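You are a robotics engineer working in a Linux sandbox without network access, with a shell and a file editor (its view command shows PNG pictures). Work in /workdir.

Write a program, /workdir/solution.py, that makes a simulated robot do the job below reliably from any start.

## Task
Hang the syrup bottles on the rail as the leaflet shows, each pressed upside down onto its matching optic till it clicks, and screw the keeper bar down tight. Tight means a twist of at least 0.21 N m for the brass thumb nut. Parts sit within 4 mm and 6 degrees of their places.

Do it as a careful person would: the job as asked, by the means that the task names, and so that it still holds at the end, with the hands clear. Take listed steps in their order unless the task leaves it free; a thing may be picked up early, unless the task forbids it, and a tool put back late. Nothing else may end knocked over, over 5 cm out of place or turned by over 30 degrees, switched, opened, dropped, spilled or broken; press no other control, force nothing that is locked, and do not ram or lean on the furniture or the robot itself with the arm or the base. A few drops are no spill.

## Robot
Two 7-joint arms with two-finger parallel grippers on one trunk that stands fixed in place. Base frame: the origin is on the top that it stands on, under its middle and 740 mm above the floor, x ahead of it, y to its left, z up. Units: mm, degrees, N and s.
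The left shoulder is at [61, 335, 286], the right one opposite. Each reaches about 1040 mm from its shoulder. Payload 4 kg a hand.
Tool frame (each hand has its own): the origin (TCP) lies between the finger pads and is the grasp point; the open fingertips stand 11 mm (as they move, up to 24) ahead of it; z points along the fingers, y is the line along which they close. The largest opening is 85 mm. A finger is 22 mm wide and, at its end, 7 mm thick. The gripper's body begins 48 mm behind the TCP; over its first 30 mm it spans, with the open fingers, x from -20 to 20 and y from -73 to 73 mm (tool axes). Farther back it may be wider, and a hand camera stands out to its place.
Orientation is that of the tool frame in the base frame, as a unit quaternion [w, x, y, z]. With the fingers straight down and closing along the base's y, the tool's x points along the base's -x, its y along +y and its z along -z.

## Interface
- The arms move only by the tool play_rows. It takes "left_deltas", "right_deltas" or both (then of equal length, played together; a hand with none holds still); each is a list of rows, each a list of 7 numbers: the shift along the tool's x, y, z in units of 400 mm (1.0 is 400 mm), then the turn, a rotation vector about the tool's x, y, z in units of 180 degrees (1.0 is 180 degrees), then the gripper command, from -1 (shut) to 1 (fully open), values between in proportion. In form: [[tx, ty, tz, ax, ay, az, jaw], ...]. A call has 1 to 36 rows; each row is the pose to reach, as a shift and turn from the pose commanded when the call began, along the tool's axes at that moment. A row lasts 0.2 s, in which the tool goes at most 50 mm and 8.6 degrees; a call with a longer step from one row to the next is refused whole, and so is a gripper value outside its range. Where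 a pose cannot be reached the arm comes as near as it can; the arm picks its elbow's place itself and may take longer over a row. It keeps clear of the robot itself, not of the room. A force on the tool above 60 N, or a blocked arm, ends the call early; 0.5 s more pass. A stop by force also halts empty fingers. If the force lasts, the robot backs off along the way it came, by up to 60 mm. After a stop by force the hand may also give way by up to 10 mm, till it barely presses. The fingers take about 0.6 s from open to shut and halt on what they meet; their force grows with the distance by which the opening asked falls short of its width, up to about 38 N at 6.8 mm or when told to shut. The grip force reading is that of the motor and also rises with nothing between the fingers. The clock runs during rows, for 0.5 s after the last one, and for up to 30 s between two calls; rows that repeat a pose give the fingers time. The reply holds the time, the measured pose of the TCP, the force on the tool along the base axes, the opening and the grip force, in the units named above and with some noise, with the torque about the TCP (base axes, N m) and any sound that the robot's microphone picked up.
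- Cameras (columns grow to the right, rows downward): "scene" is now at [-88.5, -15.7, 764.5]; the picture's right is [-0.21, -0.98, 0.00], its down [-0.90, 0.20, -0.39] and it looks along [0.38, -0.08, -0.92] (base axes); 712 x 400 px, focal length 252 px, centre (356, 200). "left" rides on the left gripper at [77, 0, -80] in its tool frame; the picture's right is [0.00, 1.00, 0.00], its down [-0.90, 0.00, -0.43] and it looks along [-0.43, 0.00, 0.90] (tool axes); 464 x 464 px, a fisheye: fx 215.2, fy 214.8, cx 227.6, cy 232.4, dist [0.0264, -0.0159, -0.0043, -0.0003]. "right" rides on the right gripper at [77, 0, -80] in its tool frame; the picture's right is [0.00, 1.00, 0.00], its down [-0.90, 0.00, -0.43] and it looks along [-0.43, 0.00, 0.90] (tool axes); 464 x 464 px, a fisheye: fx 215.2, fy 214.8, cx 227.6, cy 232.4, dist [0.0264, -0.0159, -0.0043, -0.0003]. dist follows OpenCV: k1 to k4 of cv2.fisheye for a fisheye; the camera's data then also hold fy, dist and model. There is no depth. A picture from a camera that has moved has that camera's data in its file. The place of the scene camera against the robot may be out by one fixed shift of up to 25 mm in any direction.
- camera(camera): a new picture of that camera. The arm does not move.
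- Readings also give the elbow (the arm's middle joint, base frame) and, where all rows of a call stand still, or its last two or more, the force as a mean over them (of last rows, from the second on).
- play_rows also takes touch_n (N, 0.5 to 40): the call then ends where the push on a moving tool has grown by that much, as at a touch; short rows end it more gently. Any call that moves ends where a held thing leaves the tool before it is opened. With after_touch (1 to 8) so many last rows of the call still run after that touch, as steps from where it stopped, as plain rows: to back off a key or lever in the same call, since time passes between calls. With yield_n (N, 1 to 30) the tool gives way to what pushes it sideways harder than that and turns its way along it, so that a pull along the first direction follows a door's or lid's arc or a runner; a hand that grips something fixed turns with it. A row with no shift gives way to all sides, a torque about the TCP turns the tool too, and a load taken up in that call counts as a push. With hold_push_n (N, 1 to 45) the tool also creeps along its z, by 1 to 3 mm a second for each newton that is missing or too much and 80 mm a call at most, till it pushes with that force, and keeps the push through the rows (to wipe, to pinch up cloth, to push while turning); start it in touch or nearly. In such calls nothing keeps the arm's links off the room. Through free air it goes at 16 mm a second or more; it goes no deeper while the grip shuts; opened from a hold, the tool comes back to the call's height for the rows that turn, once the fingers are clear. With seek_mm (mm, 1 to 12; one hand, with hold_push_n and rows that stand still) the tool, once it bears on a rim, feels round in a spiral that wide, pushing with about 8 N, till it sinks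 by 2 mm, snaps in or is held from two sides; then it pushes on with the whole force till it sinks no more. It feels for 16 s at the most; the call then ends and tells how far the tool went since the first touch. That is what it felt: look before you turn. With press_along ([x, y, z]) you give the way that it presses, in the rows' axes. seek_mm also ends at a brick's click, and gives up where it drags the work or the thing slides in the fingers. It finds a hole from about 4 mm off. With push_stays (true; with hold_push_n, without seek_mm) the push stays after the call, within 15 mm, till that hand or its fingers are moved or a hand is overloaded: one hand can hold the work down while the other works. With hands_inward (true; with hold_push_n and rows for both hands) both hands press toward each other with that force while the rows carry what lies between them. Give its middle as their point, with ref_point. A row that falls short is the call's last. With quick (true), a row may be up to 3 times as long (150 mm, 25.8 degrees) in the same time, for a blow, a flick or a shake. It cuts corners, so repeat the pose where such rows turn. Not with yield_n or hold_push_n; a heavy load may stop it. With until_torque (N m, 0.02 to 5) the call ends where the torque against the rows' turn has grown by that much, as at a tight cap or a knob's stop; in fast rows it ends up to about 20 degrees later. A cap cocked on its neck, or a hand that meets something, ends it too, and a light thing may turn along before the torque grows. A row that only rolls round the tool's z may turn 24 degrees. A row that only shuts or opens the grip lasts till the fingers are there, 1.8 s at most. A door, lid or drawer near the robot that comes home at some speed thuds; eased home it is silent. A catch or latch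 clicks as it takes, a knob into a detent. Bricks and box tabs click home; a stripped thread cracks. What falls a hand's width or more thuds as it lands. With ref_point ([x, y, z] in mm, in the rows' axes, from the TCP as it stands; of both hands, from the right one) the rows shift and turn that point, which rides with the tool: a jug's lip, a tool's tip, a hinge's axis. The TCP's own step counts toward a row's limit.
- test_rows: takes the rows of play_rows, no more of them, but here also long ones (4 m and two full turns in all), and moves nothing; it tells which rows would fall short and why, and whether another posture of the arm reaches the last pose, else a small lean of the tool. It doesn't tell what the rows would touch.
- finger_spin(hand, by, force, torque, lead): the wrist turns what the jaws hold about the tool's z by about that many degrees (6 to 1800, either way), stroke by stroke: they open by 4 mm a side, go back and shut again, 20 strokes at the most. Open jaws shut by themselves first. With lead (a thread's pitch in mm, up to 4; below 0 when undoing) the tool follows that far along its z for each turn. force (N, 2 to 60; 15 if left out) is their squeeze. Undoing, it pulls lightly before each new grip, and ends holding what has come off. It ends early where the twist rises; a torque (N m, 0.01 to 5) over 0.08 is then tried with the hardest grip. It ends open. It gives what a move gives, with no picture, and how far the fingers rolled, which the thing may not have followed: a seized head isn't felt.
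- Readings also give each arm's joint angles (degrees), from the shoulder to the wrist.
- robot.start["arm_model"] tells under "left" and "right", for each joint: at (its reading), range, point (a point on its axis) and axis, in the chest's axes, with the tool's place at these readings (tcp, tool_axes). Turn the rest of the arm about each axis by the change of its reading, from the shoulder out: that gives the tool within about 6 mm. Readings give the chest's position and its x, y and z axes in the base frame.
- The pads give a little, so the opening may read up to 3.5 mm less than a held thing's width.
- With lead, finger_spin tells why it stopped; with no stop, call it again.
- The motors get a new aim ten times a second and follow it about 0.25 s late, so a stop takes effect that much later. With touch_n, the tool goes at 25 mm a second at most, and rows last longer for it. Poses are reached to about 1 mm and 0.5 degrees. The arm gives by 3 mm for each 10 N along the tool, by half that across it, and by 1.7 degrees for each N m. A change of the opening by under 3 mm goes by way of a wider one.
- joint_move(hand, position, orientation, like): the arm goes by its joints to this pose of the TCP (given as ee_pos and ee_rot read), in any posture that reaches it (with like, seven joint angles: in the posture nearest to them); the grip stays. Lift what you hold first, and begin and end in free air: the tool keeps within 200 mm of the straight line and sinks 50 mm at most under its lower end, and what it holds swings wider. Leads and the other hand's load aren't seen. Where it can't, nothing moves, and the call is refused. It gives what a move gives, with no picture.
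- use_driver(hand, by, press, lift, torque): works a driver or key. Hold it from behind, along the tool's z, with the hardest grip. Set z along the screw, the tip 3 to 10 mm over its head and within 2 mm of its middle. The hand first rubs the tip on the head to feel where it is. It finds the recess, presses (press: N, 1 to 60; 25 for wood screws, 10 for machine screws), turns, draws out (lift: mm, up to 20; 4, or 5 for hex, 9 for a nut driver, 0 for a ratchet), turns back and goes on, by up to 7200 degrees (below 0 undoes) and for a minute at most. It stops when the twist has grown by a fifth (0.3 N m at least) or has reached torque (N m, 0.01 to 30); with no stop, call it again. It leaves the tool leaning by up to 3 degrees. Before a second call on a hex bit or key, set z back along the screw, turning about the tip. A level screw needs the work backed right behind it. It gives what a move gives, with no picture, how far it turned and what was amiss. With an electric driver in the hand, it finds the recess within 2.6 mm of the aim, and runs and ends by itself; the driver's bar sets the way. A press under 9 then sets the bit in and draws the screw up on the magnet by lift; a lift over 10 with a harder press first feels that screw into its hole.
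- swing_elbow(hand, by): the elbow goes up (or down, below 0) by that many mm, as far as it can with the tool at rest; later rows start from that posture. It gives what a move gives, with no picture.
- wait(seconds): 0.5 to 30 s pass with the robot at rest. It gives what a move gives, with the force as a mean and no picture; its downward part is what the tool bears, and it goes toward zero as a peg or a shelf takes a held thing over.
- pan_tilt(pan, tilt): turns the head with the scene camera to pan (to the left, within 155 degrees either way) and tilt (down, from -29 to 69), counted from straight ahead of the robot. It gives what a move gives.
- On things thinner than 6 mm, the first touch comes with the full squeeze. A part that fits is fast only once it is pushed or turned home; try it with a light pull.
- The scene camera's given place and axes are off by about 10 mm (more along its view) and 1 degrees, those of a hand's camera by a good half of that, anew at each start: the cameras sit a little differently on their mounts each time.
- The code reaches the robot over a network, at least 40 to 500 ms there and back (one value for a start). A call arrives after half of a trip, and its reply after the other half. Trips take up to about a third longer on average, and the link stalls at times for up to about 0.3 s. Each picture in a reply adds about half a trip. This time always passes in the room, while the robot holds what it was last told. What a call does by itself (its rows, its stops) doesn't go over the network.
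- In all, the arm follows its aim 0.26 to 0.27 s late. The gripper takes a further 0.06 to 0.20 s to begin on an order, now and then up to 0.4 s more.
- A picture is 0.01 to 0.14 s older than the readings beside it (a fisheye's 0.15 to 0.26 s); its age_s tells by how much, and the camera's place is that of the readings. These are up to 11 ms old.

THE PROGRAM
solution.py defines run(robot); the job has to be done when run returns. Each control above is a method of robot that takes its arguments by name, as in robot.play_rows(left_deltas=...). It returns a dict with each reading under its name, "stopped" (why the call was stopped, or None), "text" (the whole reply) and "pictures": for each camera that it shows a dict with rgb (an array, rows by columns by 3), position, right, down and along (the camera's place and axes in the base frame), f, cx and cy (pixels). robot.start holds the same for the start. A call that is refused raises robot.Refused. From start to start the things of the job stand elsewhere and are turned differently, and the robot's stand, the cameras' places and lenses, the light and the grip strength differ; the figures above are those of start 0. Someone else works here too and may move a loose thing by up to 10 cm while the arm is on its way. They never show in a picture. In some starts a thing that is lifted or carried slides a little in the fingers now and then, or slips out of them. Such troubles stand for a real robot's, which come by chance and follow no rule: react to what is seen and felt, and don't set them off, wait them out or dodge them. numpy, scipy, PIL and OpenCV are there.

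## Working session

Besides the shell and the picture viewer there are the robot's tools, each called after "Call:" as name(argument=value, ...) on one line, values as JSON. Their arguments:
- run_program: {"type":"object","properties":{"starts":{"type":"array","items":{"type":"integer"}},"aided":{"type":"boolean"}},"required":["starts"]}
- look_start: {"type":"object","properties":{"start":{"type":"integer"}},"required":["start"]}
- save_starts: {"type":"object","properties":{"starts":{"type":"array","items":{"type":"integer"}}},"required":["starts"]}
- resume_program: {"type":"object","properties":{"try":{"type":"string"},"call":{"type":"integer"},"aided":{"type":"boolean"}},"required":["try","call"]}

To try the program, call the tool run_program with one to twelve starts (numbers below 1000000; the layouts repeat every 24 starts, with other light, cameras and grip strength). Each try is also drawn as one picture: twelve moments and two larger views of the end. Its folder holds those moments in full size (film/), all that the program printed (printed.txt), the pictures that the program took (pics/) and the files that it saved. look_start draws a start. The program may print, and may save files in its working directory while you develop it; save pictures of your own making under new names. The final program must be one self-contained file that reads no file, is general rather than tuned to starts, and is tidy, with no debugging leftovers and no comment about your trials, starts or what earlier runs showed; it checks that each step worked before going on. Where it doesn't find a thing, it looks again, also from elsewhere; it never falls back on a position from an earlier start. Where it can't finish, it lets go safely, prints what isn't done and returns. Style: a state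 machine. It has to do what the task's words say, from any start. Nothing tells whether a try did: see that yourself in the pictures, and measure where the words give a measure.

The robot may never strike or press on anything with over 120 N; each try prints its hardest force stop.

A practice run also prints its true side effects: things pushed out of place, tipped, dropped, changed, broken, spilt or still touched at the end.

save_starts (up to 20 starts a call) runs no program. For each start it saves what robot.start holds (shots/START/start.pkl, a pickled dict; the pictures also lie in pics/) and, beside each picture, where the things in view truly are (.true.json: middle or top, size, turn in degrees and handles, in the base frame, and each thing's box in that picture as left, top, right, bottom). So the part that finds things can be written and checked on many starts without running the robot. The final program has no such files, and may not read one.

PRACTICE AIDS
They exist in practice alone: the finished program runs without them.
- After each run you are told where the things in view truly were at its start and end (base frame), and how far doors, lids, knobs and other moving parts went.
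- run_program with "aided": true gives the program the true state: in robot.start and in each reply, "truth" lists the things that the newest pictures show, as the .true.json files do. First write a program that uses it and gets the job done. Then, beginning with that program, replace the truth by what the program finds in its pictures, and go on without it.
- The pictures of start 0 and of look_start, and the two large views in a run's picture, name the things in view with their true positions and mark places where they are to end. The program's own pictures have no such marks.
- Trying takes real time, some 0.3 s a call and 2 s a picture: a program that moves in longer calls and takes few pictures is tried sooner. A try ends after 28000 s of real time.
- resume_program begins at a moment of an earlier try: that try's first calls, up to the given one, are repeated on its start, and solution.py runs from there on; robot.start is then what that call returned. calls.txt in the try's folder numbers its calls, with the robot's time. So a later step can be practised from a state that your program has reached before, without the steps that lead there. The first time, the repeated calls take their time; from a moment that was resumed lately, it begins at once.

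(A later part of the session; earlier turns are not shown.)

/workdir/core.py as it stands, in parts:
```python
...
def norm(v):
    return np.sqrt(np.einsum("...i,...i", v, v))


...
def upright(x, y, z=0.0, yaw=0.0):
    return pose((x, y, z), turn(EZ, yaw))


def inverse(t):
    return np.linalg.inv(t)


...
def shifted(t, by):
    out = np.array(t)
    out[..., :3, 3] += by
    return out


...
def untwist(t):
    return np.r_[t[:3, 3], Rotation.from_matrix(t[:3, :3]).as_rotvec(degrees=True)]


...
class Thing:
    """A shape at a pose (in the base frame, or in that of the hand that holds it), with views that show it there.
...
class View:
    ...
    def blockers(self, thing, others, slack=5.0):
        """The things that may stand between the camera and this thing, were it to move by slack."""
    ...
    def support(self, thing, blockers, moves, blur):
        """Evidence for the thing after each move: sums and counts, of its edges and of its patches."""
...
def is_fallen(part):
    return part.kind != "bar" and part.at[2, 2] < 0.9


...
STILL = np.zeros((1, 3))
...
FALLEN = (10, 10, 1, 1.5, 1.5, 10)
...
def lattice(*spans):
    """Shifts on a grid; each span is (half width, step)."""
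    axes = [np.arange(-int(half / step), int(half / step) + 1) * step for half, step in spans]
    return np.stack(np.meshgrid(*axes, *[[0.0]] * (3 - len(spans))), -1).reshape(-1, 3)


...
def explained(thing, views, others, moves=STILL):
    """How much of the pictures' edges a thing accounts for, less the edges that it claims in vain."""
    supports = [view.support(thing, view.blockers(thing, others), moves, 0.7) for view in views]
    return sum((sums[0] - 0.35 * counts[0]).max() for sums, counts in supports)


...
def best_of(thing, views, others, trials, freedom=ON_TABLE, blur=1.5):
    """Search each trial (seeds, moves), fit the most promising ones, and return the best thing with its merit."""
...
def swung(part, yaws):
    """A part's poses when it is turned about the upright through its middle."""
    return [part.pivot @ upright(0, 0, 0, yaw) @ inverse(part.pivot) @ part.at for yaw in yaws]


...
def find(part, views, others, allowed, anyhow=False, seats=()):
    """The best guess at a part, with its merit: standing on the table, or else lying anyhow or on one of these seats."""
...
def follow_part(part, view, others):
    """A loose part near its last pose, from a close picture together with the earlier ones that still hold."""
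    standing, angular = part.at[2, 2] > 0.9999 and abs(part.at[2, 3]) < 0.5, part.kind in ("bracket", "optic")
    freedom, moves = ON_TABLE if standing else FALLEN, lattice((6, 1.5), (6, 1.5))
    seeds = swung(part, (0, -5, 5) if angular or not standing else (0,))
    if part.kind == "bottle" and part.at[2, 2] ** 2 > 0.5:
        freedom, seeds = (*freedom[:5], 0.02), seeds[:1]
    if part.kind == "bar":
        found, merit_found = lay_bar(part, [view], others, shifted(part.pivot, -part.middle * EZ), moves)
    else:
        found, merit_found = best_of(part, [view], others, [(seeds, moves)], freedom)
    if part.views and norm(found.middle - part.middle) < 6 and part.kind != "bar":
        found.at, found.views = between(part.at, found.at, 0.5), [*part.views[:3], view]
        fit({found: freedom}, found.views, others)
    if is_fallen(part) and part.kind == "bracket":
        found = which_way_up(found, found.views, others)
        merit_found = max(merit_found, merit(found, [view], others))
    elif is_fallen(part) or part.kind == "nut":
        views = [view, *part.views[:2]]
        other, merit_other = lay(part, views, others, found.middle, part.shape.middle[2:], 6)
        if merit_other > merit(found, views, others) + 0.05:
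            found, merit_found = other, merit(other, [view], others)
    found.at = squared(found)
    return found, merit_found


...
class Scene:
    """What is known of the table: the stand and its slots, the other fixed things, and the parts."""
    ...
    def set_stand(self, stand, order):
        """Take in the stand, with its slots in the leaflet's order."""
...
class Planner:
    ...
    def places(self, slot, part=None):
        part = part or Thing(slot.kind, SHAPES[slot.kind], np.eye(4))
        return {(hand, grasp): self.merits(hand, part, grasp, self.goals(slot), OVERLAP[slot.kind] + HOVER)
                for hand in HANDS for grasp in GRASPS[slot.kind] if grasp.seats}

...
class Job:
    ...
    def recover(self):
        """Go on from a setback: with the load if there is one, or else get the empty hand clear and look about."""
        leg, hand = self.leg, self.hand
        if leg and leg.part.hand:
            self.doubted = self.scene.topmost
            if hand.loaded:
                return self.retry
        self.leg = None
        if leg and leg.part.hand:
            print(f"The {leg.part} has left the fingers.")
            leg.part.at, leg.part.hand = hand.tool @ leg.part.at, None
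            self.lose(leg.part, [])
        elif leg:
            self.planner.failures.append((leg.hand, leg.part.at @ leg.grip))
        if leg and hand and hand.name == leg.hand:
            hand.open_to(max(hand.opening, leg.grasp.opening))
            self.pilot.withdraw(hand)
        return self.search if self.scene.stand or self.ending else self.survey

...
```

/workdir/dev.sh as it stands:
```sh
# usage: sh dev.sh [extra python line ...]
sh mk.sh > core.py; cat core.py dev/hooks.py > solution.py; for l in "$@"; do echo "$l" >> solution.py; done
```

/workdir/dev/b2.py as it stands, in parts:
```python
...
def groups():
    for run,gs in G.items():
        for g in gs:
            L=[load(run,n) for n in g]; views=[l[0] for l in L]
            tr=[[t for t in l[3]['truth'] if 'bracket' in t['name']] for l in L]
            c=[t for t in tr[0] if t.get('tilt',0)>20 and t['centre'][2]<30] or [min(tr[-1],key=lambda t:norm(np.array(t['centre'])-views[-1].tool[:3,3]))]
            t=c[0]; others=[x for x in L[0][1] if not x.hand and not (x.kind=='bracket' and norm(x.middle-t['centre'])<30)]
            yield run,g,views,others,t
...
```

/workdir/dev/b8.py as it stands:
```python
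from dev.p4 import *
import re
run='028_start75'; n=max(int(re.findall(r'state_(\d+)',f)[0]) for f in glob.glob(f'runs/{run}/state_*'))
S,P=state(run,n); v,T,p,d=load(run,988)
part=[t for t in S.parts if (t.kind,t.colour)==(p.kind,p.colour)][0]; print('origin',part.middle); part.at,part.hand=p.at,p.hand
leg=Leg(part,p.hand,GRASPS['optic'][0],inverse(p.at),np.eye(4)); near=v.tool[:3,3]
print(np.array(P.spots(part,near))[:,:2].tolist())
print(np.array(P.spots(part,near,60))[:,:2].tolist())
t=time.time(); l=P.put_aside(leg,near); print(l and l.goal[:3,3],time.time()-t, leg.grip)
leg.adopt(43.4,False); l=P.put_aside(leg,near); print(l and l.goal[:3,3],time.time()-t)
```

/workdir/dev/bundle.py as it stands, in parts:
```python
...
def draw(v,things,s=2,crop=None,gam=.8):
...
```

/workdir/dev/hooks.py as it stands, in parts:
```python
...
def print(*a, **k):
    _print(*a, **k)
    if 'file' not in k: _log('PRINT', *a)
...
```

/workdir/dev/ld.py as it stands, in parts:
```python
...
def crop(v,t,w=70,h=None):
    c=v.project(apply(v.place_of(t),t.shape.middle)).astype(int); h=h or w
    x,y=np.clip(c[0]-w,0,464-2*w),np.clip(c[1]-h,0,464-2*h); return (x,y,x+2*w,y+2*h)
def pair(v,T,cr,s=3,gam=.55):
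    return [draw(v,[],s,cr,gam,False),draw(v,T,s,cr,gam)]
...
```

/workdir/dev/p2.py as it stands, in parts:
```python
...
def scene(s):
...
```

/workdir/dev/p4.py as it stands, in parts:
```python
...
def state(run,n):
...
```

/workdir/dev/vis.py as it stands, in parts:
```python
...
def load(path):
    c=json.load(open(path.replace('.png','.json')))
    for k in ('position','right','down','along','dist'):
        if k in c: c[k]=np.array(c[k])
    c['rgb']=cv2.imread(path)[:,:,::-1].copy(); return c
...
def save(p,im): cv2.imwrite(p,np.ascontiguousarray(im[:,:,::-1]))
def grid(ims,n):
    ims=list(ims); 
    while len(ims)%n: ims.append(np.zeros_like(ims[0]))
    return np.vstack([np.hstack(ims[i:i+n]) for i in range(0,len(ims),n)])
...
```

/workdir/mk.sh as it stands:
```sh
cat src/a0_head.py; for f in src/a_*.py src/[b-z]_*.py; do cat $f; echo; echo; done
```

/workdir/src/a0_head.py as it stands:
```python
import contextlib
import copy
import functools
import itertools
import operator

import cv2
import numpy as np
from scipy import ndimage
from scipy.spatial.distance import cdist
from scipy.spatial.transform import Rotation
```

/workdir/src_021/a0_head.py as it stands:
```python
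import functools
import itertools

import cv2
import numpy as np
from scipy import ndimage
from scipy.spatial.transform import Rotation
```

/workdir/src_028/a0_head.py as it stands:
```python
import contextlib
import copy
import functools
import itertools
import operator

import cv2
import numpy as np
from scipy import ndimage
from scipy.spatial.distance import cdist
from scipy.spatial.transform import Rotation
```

```bash
cd /workdir && export OMP_NUM_THREADS=1 OPENBLAS_NUM_THREADS=1; cat > dev/e1.py <<'E'
from dev.ed import *
sub('p_job',"return self.search if self.scene.stand or self.ending else self.survey","return self.survey if self.pilot.unseen and not self.ending else self.search")
E
python -m dev.e1; sh mk.sh > core.py; python -m dev.l2 028_start84 028_start76; cat > dev/b10.py <<'E'
from dev.b2 import *
TRUE=[3,3,3,3,2,3,3,3,0,1,1,3,2,3,3,3]
D=pickle.load(open('dev/scenes/b2.pkl','rb'))
for (run,g,views,others,t),(_,_,R),k in zip(groups(),D,TRUE):
    true=R[k][0]; Sc=Scene(); Sc.set_stand(others[4],{'green':88.,'yellow':0.,'red':-88.}); Sc.fixtures+=[x for x in others if x.kind=='leaflet']
    t0=time.time(); b=Thing('bracket',S,upright(t['centre'][0]+8,t['centre'][1]-5))
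    n=len(views)-1 if len(views)>2 else 2
    f,m=find(b,views[:n],others,Sc.free_ground,True); e=untwist(inverse(true)@f.at); t1=time.time()
    f2,m2=follow_part(f,views[-1],others); e2=untwist(inverse(true)@f2.at)
    print(run,g,'find %.2f err %.1f mm %.0f deg (%.1fs) | follow %.2f err %.1f mm %.0f deg (%.1fs)'%(m,norm(e[:3]),norm(e[3:]),t1-t0,m2,norm(e2[:3]),norm(e2[3:]),time.time()-t1))
E
python -m dev.b10; python -m dev.b8 2>&1 | tail -3
```

```text
028_start84 [[372.0, -604.0]] [ -68.03 -629.23  129.2 ] 0.79
028_start76 [[-16.0, -304.0]] [ -90.41 -404.75  129.2 ] 0.68
028_start5 (50, 54, 59) find 0.63 err 0.3 mm 0 deg (3.4s) | follow 0.69 err 0.0 mm 0 deg (2.0s)
028_start5 (72, 76, 84, 98, 227) find 0.57 err 0.1 mm 1 deg (12.8s) | follow 0.58 err 11.3 mm 2 deg (0.8s)
028_start5 (242, 247, 255, 260) find 0.67 err 0.1 mm 0 deg (4.3s) | follow 0.66 err 0.0 mm 0 deg (1.9s)
028_start5 (275, 279) find 0.78 err 0.1 mm 1 deg (2.7s) | follow 0.68 err 0.4 mm 1 deg (0.1s)
028_start6 (160, 169) find 0.67 err 0.2 mm 1 deg (3.4s) | follow 0.70 err 0.5 mm 1 deg (1.8s)
028_start7 (76, 79, 83, 89) find 0.75 err 0.1 mm 1 deg (3.9s) | follow 0.66 err 0.0 mm 0 deg (2.0s)
028_start7 (104, 109, 117) find 0.64 err 0.2 mm 0 deg (2.6s) | follow 0.66 err 0.0 mm 0 deg (1.3s)
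028_start80 (75, 81, 86, 91) find 0.59 err 0.2 mm 0 deg (10.1s) | follow 0.63 err 0.0 mm 0 deg (2.5s)
028_start80 (103, 106, 109, 115) find 0.68 err 0.1 mm 0 deg (4.7s) | follow 0.72 err 0.0 mm 0 deg (2.4s)
028_start80 (141, 145, 153) find 0.69 err 0.2 mm 1 deg (2.2s) | follow 0.74 err 0.0 mm 0 deg (1.3s)
028_start80 (227, 232) find 0.59 err 0.1 mm 0 deg (11.4s) | follow 0.40 err 0.1 mm 0 deg (2.2s)
028_start80 (286, 291, 297) find 0.63 err 0.2 mm 0 deg (2.9s) | follow 0.67 err 0.0 mm 0 deg (1.7s)
028_start80 (339, 345, 349) find 0.72 err 0.1 mm 0 deg (3.0s) | follow 0.71 err 0.0 mm 0 deg (1.6s)
028_start80 (366, 371, 375) find 0.66 err 0.3 mm 1 deg (2.6s) | follow 0.66 err 0.0 mm 0 deg (1.4s)
028_start80 (391, 395) find 0.78 err 0.4 mm 0 deg (2.3s) | follow 0.72 err 0.4 mm 0 deg (0.1s)
028_start80 (49, 53, 58) find 0.69 err 0.6 mm 1 deg (3.1s) | follow 0.77 err 0.6 mm 1 deg (0.1s)
TypeError: Planner.spots() takes 3 positional arguments but 4 were given
origin [381.31 286.97  51.5 ]
[[140.0, -540.0], [200.0, -600.0], [380.0, -560.0], [320.0, -600.0], [140.0, -640.0], [260.0, -640.0], [200.0, -680.0], [380.0, -640.0], [320.0, -680.0], [260.0, -720.0], [160.0, -740.0], [380.0, -720.0], [320.0, -760.0], [220.0, -780.0], [320.0, 280.0], [260.0, 320.0], [380.0, 320.0], [280.0, 60.0], [300.0, -140.0], [300.0, -380.0], [260.0, -560.0], [180.0, -480.0], [380.0, 240.0], [380.0, 40.0], [340.0, -500.0], [200.0, 0.0], [180.0, 300.0], [280.0, 220.0], [260.0, 140.0]]
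```

```bash
cd /workdir && export OMP_NUM_THREADS=1 OPENBLAS_NUM_THREADS=1; cat > dev/b11.py <<'E'
from dev.b2 import *
D=pickle.load(open('dev/scenes/b2.pkl','rb')); g=groups(); next(g); run,gg,views,others,t=next(g); v=views[-1]
b=Thing('bracket',S,D[1][2][3][0])
f,m=best_of(b,[v],others,[(swung(b,(0,-5,5)),lattice((6,1.5),(6,1.5)))],FALLEN); f0,m0=best_of(b,[v],others,[([b.at],STILL)],FALLEN)
print(m,m0,f.middle,f0.middle,b.middle,explained(f,[v],others),explained(f0,[v],others))
print(v.support(f,v.blockers(f,others),STILL,.7),v.support(f0,v.blockers(f0,others),STILL,.7))
cr=crop(v,b,55); V.save('v/a.png',V.grid(pair(v,[f],cr,3,.6)+[draw(v,[f0],3,cr,.6)],3))
E
python -m dev.b11; sed -i 's/^print(np.array(P.spots(part,near,60)).*$//' dev/b8.py; python -m dev.b8 | tail -5 | cut -c1-100
```

```text
0.5450975121354079 0.5592540029407563 [224.57 -12.58  17.98] [230.04  -7.71  17.38] [230.04  -7.69  17.54] 25.116763305664065 80.90565795898438
(array([[115.42],
       [  4.21]]), array([[258.],
       [  5.]])) (array([[162.46],
       [  2.22]]), array([[233.],
       [  5.]]))
[ 300. -380.    0.] 0.5301899909973145 [[-0.91 -0.34 -0.24  0.98]
 [-0.33  0.94 -0.09  0.15]
 [ 0.26  0.   -0.97 61.51]
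 [ 0.    0.    0.    1.  ]]
[ 300. -380.    0.] 0.9820702075958252
```

View /workdir/v/a.png

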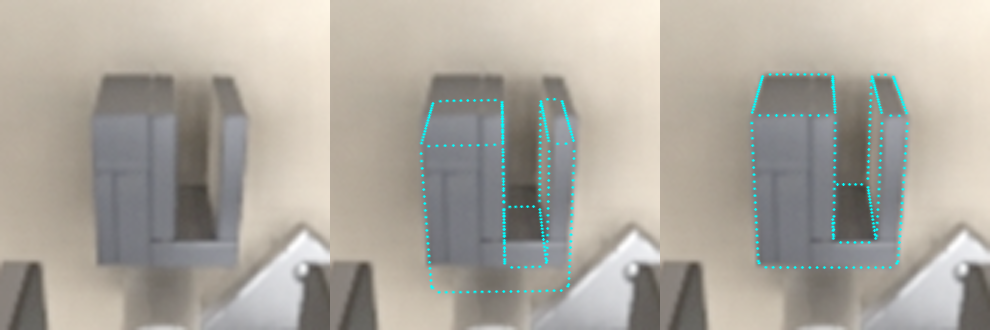

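```bash
cd /workdir && export OMP_NUM_THREADS=1 OPENBLAS_NUM_THREADS=1; cat > dev/e1.py <<'E'
from dev.ed import *
sub('i_find','''    else:
        found, merit_found = best_of(part, [view], others, [(seeds, moves)], freedom)
''','''    else:
        trials = [(seeds, moves)] + [([part.at], STILL)] * is_fallen(part)
        found, merit_found = max((best_of(part, [view], others, [trial], freedom) for trial in trials),
                                 key=lambda guess: explained(guess[0], [view], others))
''')
E
python -m dev.e1; sh mk.sh > core.py; python -m dev.b10 | sed -n '1,3p'; cat > dev/b12.py <<'E'
from dev.p4 import *
S,P=state('028_start5',28); seat0=Scene.seat
for y in (-88.,0.,88.):
  for sh in ((0,0,0),(0,-27,8),(0,27,8)):
    Scene.seat=lambda self,slot,hung=False: shifted(seat0(self,slot,hung),sh)
    print(y,sh,[round(max((m-w[1].costs).max() for w,m in P.places(s).items())) for s in S.slots if s.y==y and s.kind in('bracket','optic')])
E
python -m dev.b12; grep -n "SHIFT" dev/hooks.py; ./lg 028_start6 60 200 150 | grep -E "TEST|PRINT|seated|approach|find_on_rail" | head -30
```

```text
-88.0 (0, 0, 0) [7, 20]
-88.0 (0, -27, 8) [-99, -99]
-88.0 (0, 27, 8) [19, 23]
0.0 (0, 0, 0) [22, 30]
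0.0 (0, -27, 8) [21, 27]
0.0 (0, 27, 8) [23, 30]
88.0 (0, 0, 0) [22, 22]
88.0 (0, -27, 8) [23, 28]
88.0 (0, 27, 8) [22, -99]
127:SHIFT = None
131:    return shifted(r, SHIFT[1]) if SHIFT and slot.y == SHIFT[0] and slot.kind in ON_RAIL else r
135:    global SHIFT
136:    if SHIFT and any(s.part and (s.kind, s.y) == (SHIFT[2], SHIFT[0]) for s in self.scene.slots):
137:        SHIFT = None; _log('   TEST SHIFT')
 seated 0.80
approach #80 t=188 bracket left middle bracket z [0. -0. -10.]
 seated 0.85
approach #112 t=250 bracket right None z [-3. 1.7 -9.4]
approach #138 t=304 bracket left left bracket z [0. -0. -10.]
PRINT Trouble: the left arm was stopped: stopped : the held thing left the tool.
PRINT The bracket has left the fingers.
 seated 0.69
 seated 0.79
approach #160 t=356 bracket right None z [-3.4 -5.9 -7.3]
approach #190 t=422 bracket right None z [-3. 1.7 -9.4]Traceback (most recent call last):
  File "<frozen runpy>", line 203, in _run_module_as_main
  File "<frozen runpy>", line 88, in _run_code
  File "/workdir/dev/b10.py", line 9, in <module>
    f2,m2=follow_part(f,views[-1],others); e2=untwist(inverse(true)@f2.at)
          ~~~~~~~~~~~^^^^^^^^^^^^^^^^^^^^
  File "/workdir/core.py", line 1524, in follow_part
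    trials = [(seeds, moves)] + [([part.at], STILL)] * is_fallen(part)
                                ~~~~~~~~~~~~~~~~~~~~~^~~~~~~~~~~~~~~~~
TypeError: can't multiply sequence by non-int of type 'numpy.bool'
```

```bash
cd /workdir && export OMP_NUM_THREADS=1 OPENBLAS_NUM_THREADS=1; cat > dev/e1.py <<'E'
from dev.ed import *
sub('g_grasp','return part.kind != "bar" and part.at[2, 2] < 0.9','return part.kind != "bar" and bool(part.at[2, 2] < 0.9)')
E
python -m dev.e1; sh mk.sh > core.py; python -m dev.b10 | sed -n '1,3p'; grep -nE "\] \* \(?(not |is_|self|hand|part|merit|anyhow)" core.py | cut -c1-170; sh dev.sh "$(python -m dev.cfg "5: dict(STOP='bottle', SHIFT=(-88.0,(0,27,8),'optic')), 12: dict(STOP='optic', DROPS=['bracket','bracket','bracket'])")"; tail -3 solution.py
```

```text
028_start5 (50, 54, 59) find 0.63 err 0.3 mm 0 deg (3.1s) | follow 0.69 err 0.0 mm 0 deg (1.8s)
028_start5 (72, 76, 84, 98, 227) find 0.57 err 0.1 mm 1 deg (11.5s) | follow 0.56 err 0.0 mm 0 deg (2.5s)
028_start5 (242, 247, 255, 260) find 0.67 err 0.1 mm 0 deg (4.0s) | follow 0.66 err 0.0 mm 0 deg (1.8s)
1104:    return list(moving(part)) if is_fallen(part) else GRASPS[part.kind] + [CRAMPED.get(part.kind)] * (part.kind in CRAMPED)
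1484:    finders = [find_bar] if part.kind == "bar" else [find_standing] + [find_fallen] * anyhow
1524:        trials = [(seeds, moves)] + [([part.at], STILL)] * is_fallen(part)
2063:        for stand, posture in itertools.product([self.scene.stand] * hand.loaded + [None], (4 * list(postures))[:4]):
2232:        scene.fixtures += [leaflet] * (merit_found > PRESENT)
2242:            scene.fixtures += [rest] * (merit_found > FAINT)
2378:            self.empty_places += [part.middle] * (not hand.loaded)
Job.choose = _choose2
_wrap('find_on_rail')
CONFIG = [([457.6, -44.6, 426.4, 392.0, -434.2, 434.7], {'STOP': 'bottle', 'SHIFT': (-88.0, (0, 27, 8), 'optic')}), ([459.1, -23.6, 407.8, 298.9, -453.8, 456.9], {'STOP': 'optic', 'DROPS': ['bracket', 'bracket', 'bracket']})]
```

Call:
run_program(starts=[5,12], aided=true)

```text
start 5: the program ran to its end; ended at 2197 s after 851 calls; force stops 0; side effects: none; picture: runs/029_start5/film.png
truly, at the start (base frame, mm): rail bracket middle [275.0, -408.0, 21.0], turned -102.0 degrees; red optic middle [338.0, -693.0, 52.0], turned -98.0 degrees; rail bracket middle [415.0, -499.0, 21.0], turned -52.0 degrees; yellow optic middle [183.0, -585.0, 52.0], turned -44.0 degrees; rail bracket middle [213.0, -474.0, 21.0], turned 98.0 degrees; green optic middle [320.0, -519.0, 52.0], turned 175.0 degrees; spacer sleeve middle [275.0, -195.0, 23.0], turned 148.0 degrees; spacer sleeve middle [196.0, -33.0, 23.0], turned -41.0 degrees; keeper bar middle [400.0, -240.0, 16.0], turned 90.0 degrees; red syrup bottle middle [337.0, 140.0, 75.0], turned -60.0 degrees; yellow syrup bottle middle [289.0, -52.0, 75.0], turned -60.0 degrees; green syrup bottle middle [127.0, 62.0, 75.0], turned -96.0 degrees; brass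 thumb nut middle [449.0, -231.0, 9.0], turned 114.0 degrees; brass thumb nut middle [338.0, -262.0, 9.0], turned 17.0 degrees
truly, at the end (base frame, mm): rail bracket middle [157.0, -153.0, 67.0], turned 90.0 degrees; red optic middle [193.0, -301.0, 80.0], turned 90.0 degrees; rail bracket middle [157.0, -301.0, 75.0], turned 90.0 degrees; yellow optic middle [183.0, -585.0, 52.0], turned -44.0 degrees; rail bracket middle [157.0, -240.0, 67.0], turned 90.0 degrees; green optic middle [193.0, -153.0, 72.0], turned 90.0 degrees; spacer sleeve middle [273.0, -191.0, 23.0], turned 150.0 degrees; spacer sleeve middle [196.0, -33.0, 23.0], turned -41.0 degrees; keeper bar middle [400.0, -240.0, 16.0], turned 90.0 degrees; red syrup bottle middle [337.0, 140.0, 75.0], turned -60.0 degrees; yellow syrup bottle middle [289.0, -52.0, 75.0], turned -60.0 degrees; green syrup bottle middle [127.0, 62.0, 75.0], turned -96.0 degrees; brass thumb nut middle [449.0, -231.0, 9.0], turned 114.0 degrees; brass thumb nut middle [338.0, -262.0, 9.0], turned 17.0 degrees; leaflet middle [-44.0, -607.0, 133.0], turned 95.0 degrees
Trouble: the left arm has no way to its goal.
Trouble: the left arm has no way to its goal.
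Trouble: the left arm was stopped: stopped (left hand): the held thing left the tool; the commanded pose is now the measured one.
The bracket has left the fingers.
The bracket is not where it was.
Trouble: the bracket has slid in the fingers.
The red optic has not stayed in its place.
The bracket has not stayed in its place.
Trouble: no hand can bring the bracket to its place.
Trouble: no hand can bring the bracket to its place.
Trouble: the bracket was not found.
Not done: right bracket, yellow optic, red optic, green bottle, yellow bottle, red bottle, right sleeve, left sleeve, bar, right nut, left nut.

start 12: the program ran to its end; ended at 754 s after 261 calls; force stops 0; side effects: hang bracket0 on the floor; picture: runs/029_start12/film.png
truly, at the start (base frame, mm): rail bracket middle [363.0, -426.0, 21.0], turned -90.0 degrees; red optic middle [354.0, -646.0, 52.0], turned -89.0 degrees; rail bracket middle [335.0, -218.0, 21.0], turned -121.0 degrees; yellow optic middle [161.0, -559.0, 52.0], turned 166.0 degrees; rail bracket middle [290.0, -303.0, 21.0], turned -39.0 degrees; green optic middle [376.0, -537.0, 52.0], turned -136.0 degrees; spacer sleeve middle [350.0, -43.0, 23.0], turned 138.0 degrees; spacer sleeve middle [176.0, 100.0, 23.0], turned 125.0 degrees; keeper bar middle [424.0, -237.0, 16.0], turned 90.0 degrees; red syrup bottle middle [390.0, 118.0, 75.0], turned -90.0 degrees; yellow syrup bottle middle [297.0, 69.0, 75.0], turned -74.0 degrees; green syrup bottle middle [189.0, -6.0, 75.0], turned -96.0 degrees; brass thumb nut middle [323.0, -113.0, 9.0], turned -38.0 degrees; brass thumb nut middle [40.0, 132.0, 9.0], turned 173.0 degrees
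truly, at the end (base frame, mm): red optic middle [348.0, -646.0, 52.0], turned -90.0 degrees; rail bracket middle [335.0, -218.0, 21.0], turned -121.0 degrees; yellow optic middle [161.0, -559.0, 52.0], turned 166.0 degrees; rail bracket middle [290.0, -303.0, 21.0], turned -39.0 degrees; green optic middle [376.0, -537.0, 52.0], turned -136.0 degrees; spacer sleeve middle [350.0, -43.0, 23.0], turned 138.0 degrees; spacer sleeve middle [176.0, 100.0, 23.0], turned 125.0 degrees; keeper bar middle [424.0, -237.0, 16.0], turned 90.0 degrees; red syrup bottle middle [390.0, 118.0, 75.0], turned -90.0 degrees; yellow syrup bottle middle [297.0, 69.0, 75.0], turned -74.0 degrees; green syrup bottle middle [189.0, -6.0, 75.0], turned -96.0 degrees; brass thumb nut middle [323.0, -113.0, 9.0], turned -38.0 degrees; brass thumb nut middle [40.0, 132.0, 9.0], turned 173.0 degrees; leaflet middle [-76.0, -628.0, 133.0], turned 79.0 degrees
Trouble: test drop.
The bracket has left the fingers.
Trouble: the fingers met something on their way to the bracket.
Trouble: test drop.
The bracket has left the fingers.
Trouble: the bracket was not found.
Not done: left bracket, middle bracket, right bracket, green optic, yellow optic, red optic, green bottle, yellow bottle, red bottle, right sleeve, left sleeve, bar, right nut, left nut.
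```

```bash
cd /workdir; ./lg 029_start12 28 110 170 | grep -v "find_on_rail" | sed -n '17,75p'; echo ======; ./lg 029_start5 28 900 150 | grep -E "PRINT|approach|TEST" | head -60
```

```text
 find nut 0.42 [322.5 -112.7 9.] z [0. 0. 10.]
 find sleeve 0.59 [175.7 99.8 22.5] z [0. 0. 10.]
 find sleeve 0.58 [350.1 -42.8 22.5] z [0. 0. 10.]
 find nut 0.43 [322.9 -112.9 9.] z [0. 0. 10.]
 #39 pic right ([323.0, -113.0, 9.0], -38.0, 0, [0.0, 18.0])
 find nut 0.61 [322.6 -113.1 9.] z [0. 0. 10.]
 #42 pic right ([323.0, -113.0, 9.0], -38.0, 0, [0.0, 18.0])
 find nut 0.72 [323. -113.1 9.] z [0. 0. 10.]
approach #42 t=113 bracket right None z [-0.9 1.5 -9.8]
 #49 pic right ([363.0, -426.0, 21.0], -90.0, 0, [0.0, 42.0])
 follow_part bracket 0.72 change [-0.1 -0.1 0. -0. -0. -0.6]
 #51 {touch_n: 5} pos [361.5 -428.1 38.6] F [-1.3 -0.8 0.3] w 53.8 
carry #53 t=137
 #58 pic right ([220.0, -680.0, 67.0], -60.0, 0, [46.0, 88.0])
 #60 {touch_n: 3} pos [221.7 -680.9 39.] F [0.8 1.4 0.8] w 37.0 | 11 : TOUCH |
 #64 pic right ([221.0, -679.0, 21.0], -60.0, 0, [0.0, 42.0])
 follow_part bracket 0.73 change [0.5 -0. 0. 0. 0. -0.1]
approach #64 t=154 bracket right right bracket z [-7.7 -0. -6.4]
 #69 pic right ([221.0, -679.0, 21.0], -60.0, 0, [0.0, 42.0])
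 follow_part bracket 0.59 change [-0.1 -0.1 0. 0. 0. -0.7]
 find bracket 0.61 [222.2 -678.2 21.] z [0. 0. 10.]
 #71 {touch_n: 5} pos [199.1 -691.6 37.9] F [0.5 0.7 0.5] w 51.5 
carry #73 t=176
 TEST DROP at [280.3 -601.2 87.2]
PRINT Trouble: test drop.
PRINT The bracket has left the fingers.
 #78 {touch_n: 8} pos [245.3 -652. 152.9] F [-0.4 0.6 0.3] w 51.7 
 #82 pic right ([189.0, -643.0, 18.0], 172.0, 90, [0.0, 37.0])
 find bracket 0.64 [189.1 -643.3 18.7] z [-1.5 -9.9 0.]
 #86 pic right ([189.0, -643.0, 18.0], 172.0, 90, [0.0, 37.0])
 find bracket 0.64 [189. -643.2 18.6] z [-1.4 -9.9 -0.1]
approach #86 t=201 bracket right None z [-7.7 -0. -6.4]
 #91 pic right ([189.0, -643.0, 18.0], 172.0, 90, [0.0, 37.0])
 follow_part bracket 0.51 change [0. -0. 0.2 -0. -0.1 0.3]
 find bracket 0.45 [185.3 -654.2 21.] z [0. 0. 10.]
 #93 {touch_n: 5} pos [187.1 -648.3 25.5] F [0.3 0.5 0.] w 53.0 
carry #95 t=224
 #101 pic right ([180.0, -700.0, 66.0], 90.0, 0, [45.0, 87.0])
 #103 {touch_n: 3} pos [187.7 -699.7 26.6] F [-0.8 -1.6 1.7] w 33.9 | 11 : TOUCH |
 #107 pic right ([180.0, -699.0, 21.0], 90.0, 0, [0.0, 42.0])
 find bracket 0.75 [179.7 -699.6 21.] z [0. 0. 10.]
======
approach #28 t=50 bracket right None z [0. 0. -10.]
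approach #54 t=119 bracket left right bracket z [-0. -3.4 -9.4]
PRINT Trouble: the left arm has no way to its goal.
PRINT Trouble: the left arm has no way to its goal.
PRINT Trouble: the left arm was stopped: stopped : the held thing left the tool.
PRINT The bracket has left the fingers.
approach #183 t=444 bracket left None z [0. -0.1 -10.]
PRINT The bracket is not where it was.
approach #199 t=502 bracket right None z [-3.4 5.5 -7.6]
approach #230 t=570 bracket right None z [-0. 0. -10.]
approach #257 t=639 bracket left None z [-6.1 -3.6 -7.]
PRINT Trouble: the bracket has slid in the fingers.
approach #296 t=726 bracket left None z [-6.1 -3.5 -7.1]
approach #321 t=778 bracket left right bracket z [-3.4 -0. -9.4]
approach #352 t=829 bracket right middle bracket z [-5. 0. -8.7]
approach #388 t=888 bracket left left bracket z [0. 3.4 -9.4]
approach #425 t=959 green optic left green optic z [-7.1 0. -7.1]
approach #456 t=1016 red optic right red optic z [-7.1 0. -7.1]
 TEST SHIFT
PRINT The red optic has not stayed in its place.
PRINT The bracket has not stayed in its place.
PRINT Trouble: no hand can bring the bracket to its place.
PRINT Trouble: no hand can bring the bracket to its place.
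PRINT Trouble: the bracket was not found.
PRINT Not done: right bracket, yellow optic, red optic, green bottle, yellow bottle, red bottle, right sleeve, left sleeve, bar, right nut, left nut.
```

```bash
cd /workdir && ./lg 029_start12 107 160 170 | grep -v "find_on_rail" | head -36; echo ======; ./lg 029_start5 54 199 150 | grep -v "find_on_rail" | head -70
```

```text
 #107 pic right ([180.0, -699.0, 21.0], 90.0, 0, [0.0, 42.0])
 find bracket 0.75 [179.7 -699.6 21.] z [0. 0. 10.]
 #112 pic right ([180.0, -699.0, 21.0], 90.0, 0, [0.0, 42.0])
 find bracket 0.71 [179.5 -699.4 21.] z [0. 0. 10.]
approach #112 t=258 bracket right right bracket z [-7.7 -0. -6.4]
 #116 pic right ([180.0, -699.0, 21.0], 90.0, 0, [0.0, 42.0])
 follow_part bracket 0.60 change [0.1 -0.1 0. 0. 0. -0.1]
 find bracket 0.41 [240.8 -779.9 21.] z [0. 0. 10.]
 #118 {touch_n: 5} pos [208.5 -698.9 39.7] F [-0.4 0.6 -0.1] w 51.2 | 2 : TOUCH |
PRINT Trouble: the fingers met something on their way to the bracket.
 #119 {touch_n: 8} pos [256. -698.5 78.8] F [-0.1 0. -0.1] w 51.2 
approach #119 t=275 bracket right right bracket z [-7.7 -0. -6.4]
 #124 pic right ([180.0, -699.0, 21.0], 90.0, 0, [0.0, 42.0])
 follow_part bracket 0.76 change [-0.2 0.1 0. 0. 0. 0.1]
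 #126 {touch_n: 5} pos [204.8 -698.3 37.8] F [0.5 -0.9 0.9] w 51.2 
carry #128 t=295
 TEST DROP at [442.3 -604.5 166.6]
 #131 {} pos [450.7 -593.7 193.9] F [0. 0.3 0.4] w 46.4  heard: thud, thud
 #132 {} pos [450.7 -593.7 193.9] F [-0.1 0.8 -0.7] w 0.0  heard: thud
PRINT Trouble: test drop.
PRINT The bracket has left the fingers.
 #134 {touch_n: 8} pos [460.1 -572.1 248.5] F [0.3 -0.1 -0.4] w 52.1 
 #138 pic right ([290.0, -303.0, 21.0], -39.0, 0, [0.0, 42.0])
 find bracket 0.39 [143.9 -897. 18.2] z [8.9 -4.6 0.]
 #142 pic right ([290.0, -303.0, 21.0], -39.0, 0, [0.0, 42.0])
 find bracket 0.52 [419.3 -903.2 20.8] z [0. -0.1 -10.]
 #145 pic right ([290.0, -303.0, 21.0], -39.0, 0, [0.0, 42.0])
 find bracket 0.36 [163.4 -315.9 25.] z [0.1 10. 0.]
 #149 pic right ([290.0, -303.0, 21.0], -39.0, 0, [0.0, 42.0])
 find bracket 0.30 [472.9 -561.2 21.1] z [-0.1 0. -10.]
 #154 pic right ([290.0, -303.0, 21.0], -39.0, 0, [0.0, 42.0])
 find bracket 0.46 [152.7 -138.8 26.2] z [-6.6 7.5 0.1]
======
 #54 pic right ([200.0, 181.0, 21.0], -60.0, 0, [0.0, 42.0])
 follow_part bracket 0.73 change [0.9 0.5 0. 0. 0. 0.4]
approach #54 t=119 bracket left right bracket z [-0. -3.4 -9.4]
 #62 pic left ([200.0, 181.0, 21.0], -60.0, 0, [0.0, 42.0])
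 follow_part bracket 0.76 change [-0.1 -0.1 0. 0. 0. 0.1]
 #64 {touch_n: 5} pos [201.4 176.4 39.2] F [-0.5 0. 0.7] w 54.7 
carry #66 t=143
 refused joint_move joint_move was refused: it found no way there; nothing moved [97.5 41.8 31.7 84.4 -37.7 43.8 -141.9] from [93.7 37.6 39.1 91.5 -38
 refused joint_move joint_move was refused: it found no way there; nothing moved [97.5 41.8 31.7 84.4 -37.7 43.8 -141.9] from [95.4 39.5 34.6 88. -37.
 refused joint_move joint_move was refused: it found no way there; nothing moved [97.5 41.8 31.7 84.4 -37.7 43.8 -141.9] from [95.9 40.7 32.2 85.8 -36
 refused joint_move joint_move was refused: it found no way there; nothing moved [97.5 41.8 31.7 84.3 142.3 -43.9 38.] from [93.1 42. 35.5 93.4 114.4 
 refused joint_move joint_move was refused: it found no way there; nothing moved [97.5 41.8 31.7 84.3 142.3 -43.9 38.] from [95.2 41.9 33.6 88.7 128.3
 refused joint_move joint_move was refused: it found no way there; nothing moved [97.5 41.8 31.7 84.3 142.3 -43.9 38.] from [96.7 42.3 33.6 86.1 134.5
 refused joint_move joint_move was refused: it found no way there; nothing moved [62. 43.4 -30.8 82.7 -152. -40.7 -10.4] from [65.5 45.3 -29.4 85.3 -1
 refused joint_move joint_move was refused: it found no way there; nothing moved [62. 43.4 -30.8 82.7 -152. -40.7 -10.4] from [62.9 45. -32. 83.5 -127
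 refused joint_move joint_move was refused: it found no way there; nothing moved [62. 43.4 -30.8 82.7 -152. -40.7 -10.4] from [61.4 45. -33.5 82.6 -13
 refused joint_move joint_move was refused: it found no way there; nothing moved [79.7 39.3 0.7 83.5 -6.8 37.6 -164.5] from [73.3 40.2 1.8 91. -32.2 2
 refused joint_move joint_move was refused: it found no way there; nothing moved [79.7 39.3 0.7 83.5 -6.8 37.6 -164.5] from [77.7 39.7 3.1 87.3 -21.5 
 refused joint_move joint_move was refused: it found no way there; nothing moved [79.7 39.3 0.7 83.5 -6.8 37.6 -164.5] from [79.9 39.6 3.8 85.3 -15.7 
 refused joint_move joint_move was refused: it found no way there; nothing moved [97.5 41.8 31.7 84.4 -37.7 43.8 -141.9] from [86.7 35.1 18.5 91.7 -18
 refused joint_move joint_move was refused: it found no way there; nothing moved [97.5 41.8 31.7 84.4 -37.7 43.8 -141.9] from [92.2 38.6 25.2 87.7 -27
 refused joint_move joint_move was refused: it found no way there; nothing moved [97.5 41.8 31.7 84.4 -37.7 43.8 -141.9] from [94.8 40.2 28.2 86. -32.
 refused joint_move joint_move was refused: it found no way there; nothing moved [87.5 38. 34.5 87.3 90.8 7. -62.1] from [91. 39.2 34.2 87. 48. 17.4 -
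 refused joint_move joint_move was refused: it found no way there; nothing moved [94.2 40.8 29.8 94.3 130. -25.1 -1.2] from [86.4 37.7 32.3 87.2 92.4 
 refused joint_move joint_move was refused: it found no way there; nothing moved [90.3 39.2 31.1 90.8 111.2 -8.3 -32.] from [86.4 37.7 32.3 87.2 92.4 
 refused joint_move joint_move was refused: it found no way there; nothing moved [97.5 41.8 31.7 84.3 142.3 -43.9 38.] from [94.4 40.9 30.2 94.2 129.8
 refused joint_move joint_move was refused: it found no way there; nothing moved [97.5 41.8 31.7 84.3 142.3 -43.9 38.] from [96. 41.4 30.9 89.2 136.2 
 refused joint_move joint_move was refused: it found no way there; nothing moved [97.5 41.8 31.7 84.3 142.3 -43.9 38.] from [96.5 41.7 31. 86.4 139.7 
 refused joint_move joint_move was refused: it found no way there; nothing moved [62. 43.4 -30.8 82.7 -152. -40.7 -10.4] from [61.7 43.6 -23.8 82.6 -1
 refused joint_move joint_move was refused: it found no way there; nothing moved [62. 43.4 -30.8 82.7 -152. -40.7 -10.4] from [60.7 44.1 -29.6 82.5 -1
 refused joint_move joint_move was refused: it found no way there; nothing moved [62. 43.4 -30.8 82.7 -152. -40.7 -10.4] from [60.2 44.3 -32.4 82.6 -1
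 refused joint_move joint_move was refused: it found no way there; nothing moved [68.7 39.5 -5.7 83.7 -58.9 -7.5 -96.9] from [62.8 40.7 -18.8 85.6 -97
 refused joint_move joint_move was refused: it found no way there; nothing moved [79.7 39.3 0.7 83.5 -6.8 37.6 -164.5] from [75.3 38.5 8.8 81.5 -23.1 
 refused joint_move joint_move was refused: it found no way there; nothing moved [79.7 39.3 0.7 83.5 -6.8 37.6 -164.5] from [78.1 39. 5.9 82.5 -16.8 2
 refused joint_move joint_move was refused: it found no way there; nothing moved [79.7 39.3 0.7 83.5 -6.8 37.6 -164.5] from [79.9 39.3 5.1 82.9 -14.2 
PRINT Trouble: the left arm has no way to its goal.
retry #116 t=281
 #118 pic left ([189.0, -338.0, 149.0], 91.0, 9, [125.0, 172.0])
carry #118 t=282
 refused joint_move joint_move was refused: it found no way there; nothing moved [97.5 41.8 31.7 84.4 -37.7 43.8 -141.9] from [79.8 39.3 5.1 82.8 -14.
 refused joint_move joint_move was refused: it found no way there; nothing moved [97.5 41.8 31.7 84.4 -37.7 43.8 -141.9] from [88.9 40.6 19. 83.6 -27.
 refused joint_move joint_move was refused: it found no way there; nothing moved [97.5 41.8 31.7 84.4 -37.7 43.8 -141.9] from [93.2 41.3 25.6 84. -33.
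 refused joint_move joint_move was refused: it found no way there; nothing moved [79.7 39.3 0.7 83.5 -6.8 37.6 -164.5] from [86.6 40.2 14.4 82.9 -21.4
 refused joint_move joint_move was refused: it found no way there; nothing moved [79.7 39.3 0.7 83.5 -6.8 37.6 -164.5] from [83.2 39.8 7.3 83. -13.2 3
 refused joint_move joint_move was refused: it found no way there; nothing moved [81.4 39.6 4. 83.3 -10. 38.2 -162.] from [83.2 39.8 7.3 83. -13.2 38.
 refused joint_move joint_move was refused: it found no way there; nothing moved [62. 43.4 -30.8 82.7 -152. -40.7 -10.4] from [63. 43.8 -25.6 93.6 -12
 refused joint_move joint_move was refused: it found no way there; nothing moved [62. 43.4 -30.8 82.7 -152. -40.7 -10.4] from [62.7 43.6 -27.7 88. -13
 refused joint_move joint_move was refused: it found no way there; nothing moved [62. 43.4 -30.8 82.7 -152. -40.7 -10.4] from [61. 44.1 -31.8 85.4 -14
 refused joint_move joint_move was refused: it found no way there; nothing moved [97.5 41.8 31.7 84.3 142.3 -43.9 38.] from [73. 40.4 12.7 81. 129.7 -
 refused joint_move joint_move was refused: it found no way there; nothing moved [97.5 41.8 31.7 84.3 142.3 -43.9 38.] from [85.1 41.2 21.8 82.4 136.5
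 refused joint_move joint_move was refused: it found no way there; nothing moved [97.5 41.8 31.7 84.3 142.3 -43.9 38.] from [91.1 41.5 26.3 83.2 139.9
 refused joint_move joint_move was refused: it found no way there; nothing moved [86.8 38.4 32.9 79.9 62. -1.3 -28.3] from [81.4 36.7 33.5 77.7 111.9 
 refused joint_move joint_move was refused: it found no way there; nothing moved [86.8 38.4 32.9 79.9 62. -1.3 -28.3] from [85. 38. 35. 78.9 85.2 -13.
 refused joint_move joint_move was refused: it found no way there; nothing moved [92.1 40.1 32.3 82.2 12.2 21.2 -85.1] from [86.7 38.5 32.7 79.8 57.5 
 refused joint_move joint_move was refused: it found no way there; nothing moved [97.5 41.8 31.7 84.4 -37.7 43.8 -141.9] from [92.2 40.2 32.3 82. 12.5
 refused joint_move joint_move was refused: it found no way there; nothing moved [97.5 41.8 31.7 84.4 -37.7 43.8 -141.9] from [94.8 41.2 32.2 82.8 -13
 refused joint_move joint_move was refused: it found no way there; nothing moved [97.5 41.8 31.7 84.4 -37.7 43.8 -141.9] from [95.7 41.5 31.2 83.1 -24
 refused joint_move joint_move was refused: it found no way there; nothing moved [79.7 39.3 0.7 83.5 -6.8 37.6 -164.5] from [95.7 41.5 31.2 83.1 -24.5
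 refused joint_move joint_move was refused: it found no way there; nothing moved [79.7 39.3 0.7 83.5 -6.8 37.6 -164.5] from [88.6 40.6 17.4 83.1 -16.8
 refused joint_move joint_move was refused: it found no way there; nothing moved [79.7 39.3 0.7 83.5 -6.8 37.6 -164.5] from [84.6 40.1 10.1 83. -12.9 
 refused joint_move joint_move was refused: it found no way there; nothing moved [63.1 38.7 -7.9 89.2 -99. -0.2 -68.7] from [64.3 33.9 15.1 95.6 -45.9
 refused joint_move joint_move was refused: it found no way there; nothing moved [62. 43.4 -30.8 82.7 -152. -40.7 -10.4] from [62.5 38.8 -8.8 89. -89.
 refused joint_move joint_move was refused: it found no way there; nothing moved [62. 43.4 -30.8 82.7 -152. -40.7 -10.4] from [61.1 41.5 -22. 85.5 -11
 refused joint_move joint_move was refused: it found no way there; nothing moved [62. 43.4 -30.8 82.7 -152. -40.7 -10.4] from [60.5 43.1 -28.4 83.9 -1
 refused joint_move joint_move was refused: it found no way there; nothing moved [97.5 41.8 31.7 84.3 142.3 -43.9 38.] from [69.8 32.6 41.6 87.9 129.3
 refused joint_move joint_move was refused: it found no way there; nothing moved [97.5 41.8 31.7 84.3 142.3 -43.9 38.] from [83.1 37.1 35.9 86. 136.2 
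 refused joint_move joint_move was refused: it found no way there; nothing moved [97.5 41.8 31.7 84.3 142.3 -43.9 38.] from [90.2 39.5 33.9 85.3 138.7
PRINT Trouble: the left arm has no way to its goal.
retry #159 t=390
 #161 pic left ([241.0, -285.0, 149.0], 106.0, 6, [126.0, 172.0])
```

```bash
cd /workdir && ./lg 029_start5 480 640 150 | grep -A60 "TEST SHIFT" | head -75; grep -E "^(survey|finish)" runs/029_*/log.txt; ls -l --time-style=full-iso runs/029_start5/pic_{6,28}.pkl runs/029_start5/log.txt runs/029_start12/log.txt
```

```text
 TEST SHIFT
 #495 pic right ([193.0, -301.0, 80.0], 90.0, 3, [27.0, 133.0])
 seated 0.26
 #505 pic left ([193.0, -301.0, 80.0], 90.0, 3, [27.0, 133.0])
 seated 0.33
 #508 pic left ([193.0, -301.0, 80.0], 90.0, 3, [27.0, 133.0])
 seated 0.20
PRINT The red optic has not stayed in its place.
 seated 0.13
 #511 pic left ([193.0, -301.0, 80.0], 90.0, 3, [27.0, 133.0])
 seated 0.34
 #514 pic left ([193.0, -301.0, 80.0], 90.0, 3, [27.0, 133.0])
 seated 0.18
PRINT The bracket has not stayed in its place.
 seated 0.71
 seated 0.73
 find_on_rail red optic 0.73 [193.3 -301.4 79.5] z [0.5 0.1 10.]
 find red optic 0.73 [193.3 -301.4 79.5] z [0.5 0.1 10.]
 find_on_rail bracket 0.75 [157.9 -301.3 75.2] z [0.2 0.2 10.]
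 find bracket 0.75 [157.9 -301.3 75.2] z [0.2 0.2 10.]
 #522 pic right ([157.0, -301.0, 75.0], 90.0, 2, [53.0, 96.0])
 find_on_rail bracket 0.79 [157.7 -301.7 74.9] z [0.1 0.1 10.]
 find bracket 0.79 [157.7 -301.7 74.9] z [0.1 0.1 10.]
 #532 pic left ([157.0, -240.0, 67.0], 90.0, 1, [46.0, 88.0])
 find_on_rail bracket 0.79 [157.7 -301.7 74.9] z [0.1 0.1 10.]
 find bracket 0.79 [157.7 -301.7 74.9] z [0.1 0.1 10.]
 #535 pic left ([157.0, -240.0, 67.0], 90.0, 1, [46.0, 88.0])
 find_on_rail bracket 0.79 [157.7 -301.7 74.9] z [0.1 0.1 10.]
 find bracket 0.79 [157.7 -301.7 74.9] z [0.1 0.1 10.]
 #544 pic right ([157.0, -301.0, 75.0], 90.0, 2, [53.0, 96.0])
 find bracket 0.42 [477.4 -613. 18.3] z [2.4 -9.7 0.3]
 #550 pic right ([157.0, -301.0, 75.0], 90.0, 2, [53.0, 96.0])
 find bracket 0.47 [484.4 -498.4 22.2] z [0.7 -1.5 -9.9]
 #554 pic right ([157.0, -301.0, 75.0], 90.0, 2, [53.0, 96.0])
 find bracket 0.60 [144.4 -336.2 28.4] z [-0.2 -0.1 -10.]
 #562 pic left ([157.0, -301.0, 75.0], 90.0, 2, [53.0, 96.0])
 find bracket 0.41 [475.5 -16.7 19.1] z [0.1 10. -0.]
 #565 pic left ([157.0, -153.0, 67.0], 90.0, 1, [46.0, 88.0])
 find bracket 0.40 [461.3 -867.9 21.] z [0. 0. 10.]
 #571 pic right ([157.0, -301.0, 75.0], 90.0, 2, [53.0, 96.0])
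 find bracket 0.29 [452.4 -344.8 16.1] z [-3.3 -9.5 -0.1]
 #579 pic left ([157.0, -240.0, 67.0], 90.0, 1, [46.0, 88.0])
 find bracket 0.59 [138.9 -328.1 26.2] z [0.1 -10. 0.1]
 #583 pic left ([157.0, -301.0, 75.0], 90.0, 2, [53.0, 96.0])
 find bracket 0.59 [138.9 -328.1 26.2] z [0.1 -10. 0.1]
 #589 pic left ([157.0, -240.0, 67.0], 90.0, 1, [46.0, 88.0])
 find bracket 0.60 [143.1 -256.8 25.7] z [-10. 0.1 -0.1]
 #595 pic left ([157.0, -240.0, 67.0], 90.0, 1, [46.0, 88.0])
 find bracket 0.61 [140.4 -156.7 29.2] z [0.1 1. -9.9]
 #602 pic left ([157.0, -153.0, 67.0], 90.0, 1, [46.0, 88.0])
 find bracket 0.57 [140.4 -145.2 26.4] z [10. 0.3 -0.1]
 #605 pic left ([157.0, -153.0, 67.0], 90.0, 1, [46.0, 88.0])
 find bracket 0.57 [140.4 -145.2 26.4] z [10. 0.3 -0.1]
 #609 pic left ([157.0, -153.0, 67.0], 90.0, 1, [46.0, 88.0])
 find bracket 0.63 [139. -145.6 23.8] z [-0. -10. -0.2]
PRINT Trouble: no hand can bring the bracket to its place.
 #613 pic left ([157.0, -153.0, 67.0], 90.0, 1, [46.0, 88.0])
 find_on_rail bracket 0.23 [157.4 -308.6 69.9] z [-0. -2.3 9.7]
 find bracket 0.56 [136.7 -206. 25.1] z [-10. 0.4 -0.6]
 #618 pic left ([157.0, -240.0, 67.0], 90.0, 1, [46.0, 88.0])
 find bracket 0.60 [218.3 -364.9 29.8] z [-0.8 -0.1 10.]
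runs/029_start12/log.txt:survey #0 t=0 cpu=0 wall=57:48
runs/029_start12/log.txt:finish #256 t=741 cpu=218 wall=13:21
runs/029_start5/log.txt:survey #0 t=0 cpu=0 wall=57:48
runs/029_start5/log.txt:finish #789 t=2192 cpu=629 wall=45:53
-rw-r--r-- 1 agent agent 13448 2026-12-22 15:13:32.561849672 +0000 runs/029_start12/log.txt
-rw-r--r-- 1 agent agent 42755 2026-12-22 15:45:56.474150892 +0000 runs/029_start5/log.txt
-rw-r--r-- 1 agent agent  2370 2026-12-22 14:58:48.045159981 +0000 runs/029_start5/pic_28.pkl
-rw-r--r-- 1 agent agent  2250 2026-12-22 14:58:02.914473711 +0000 runs/029_start5/pic_6.pkl
```

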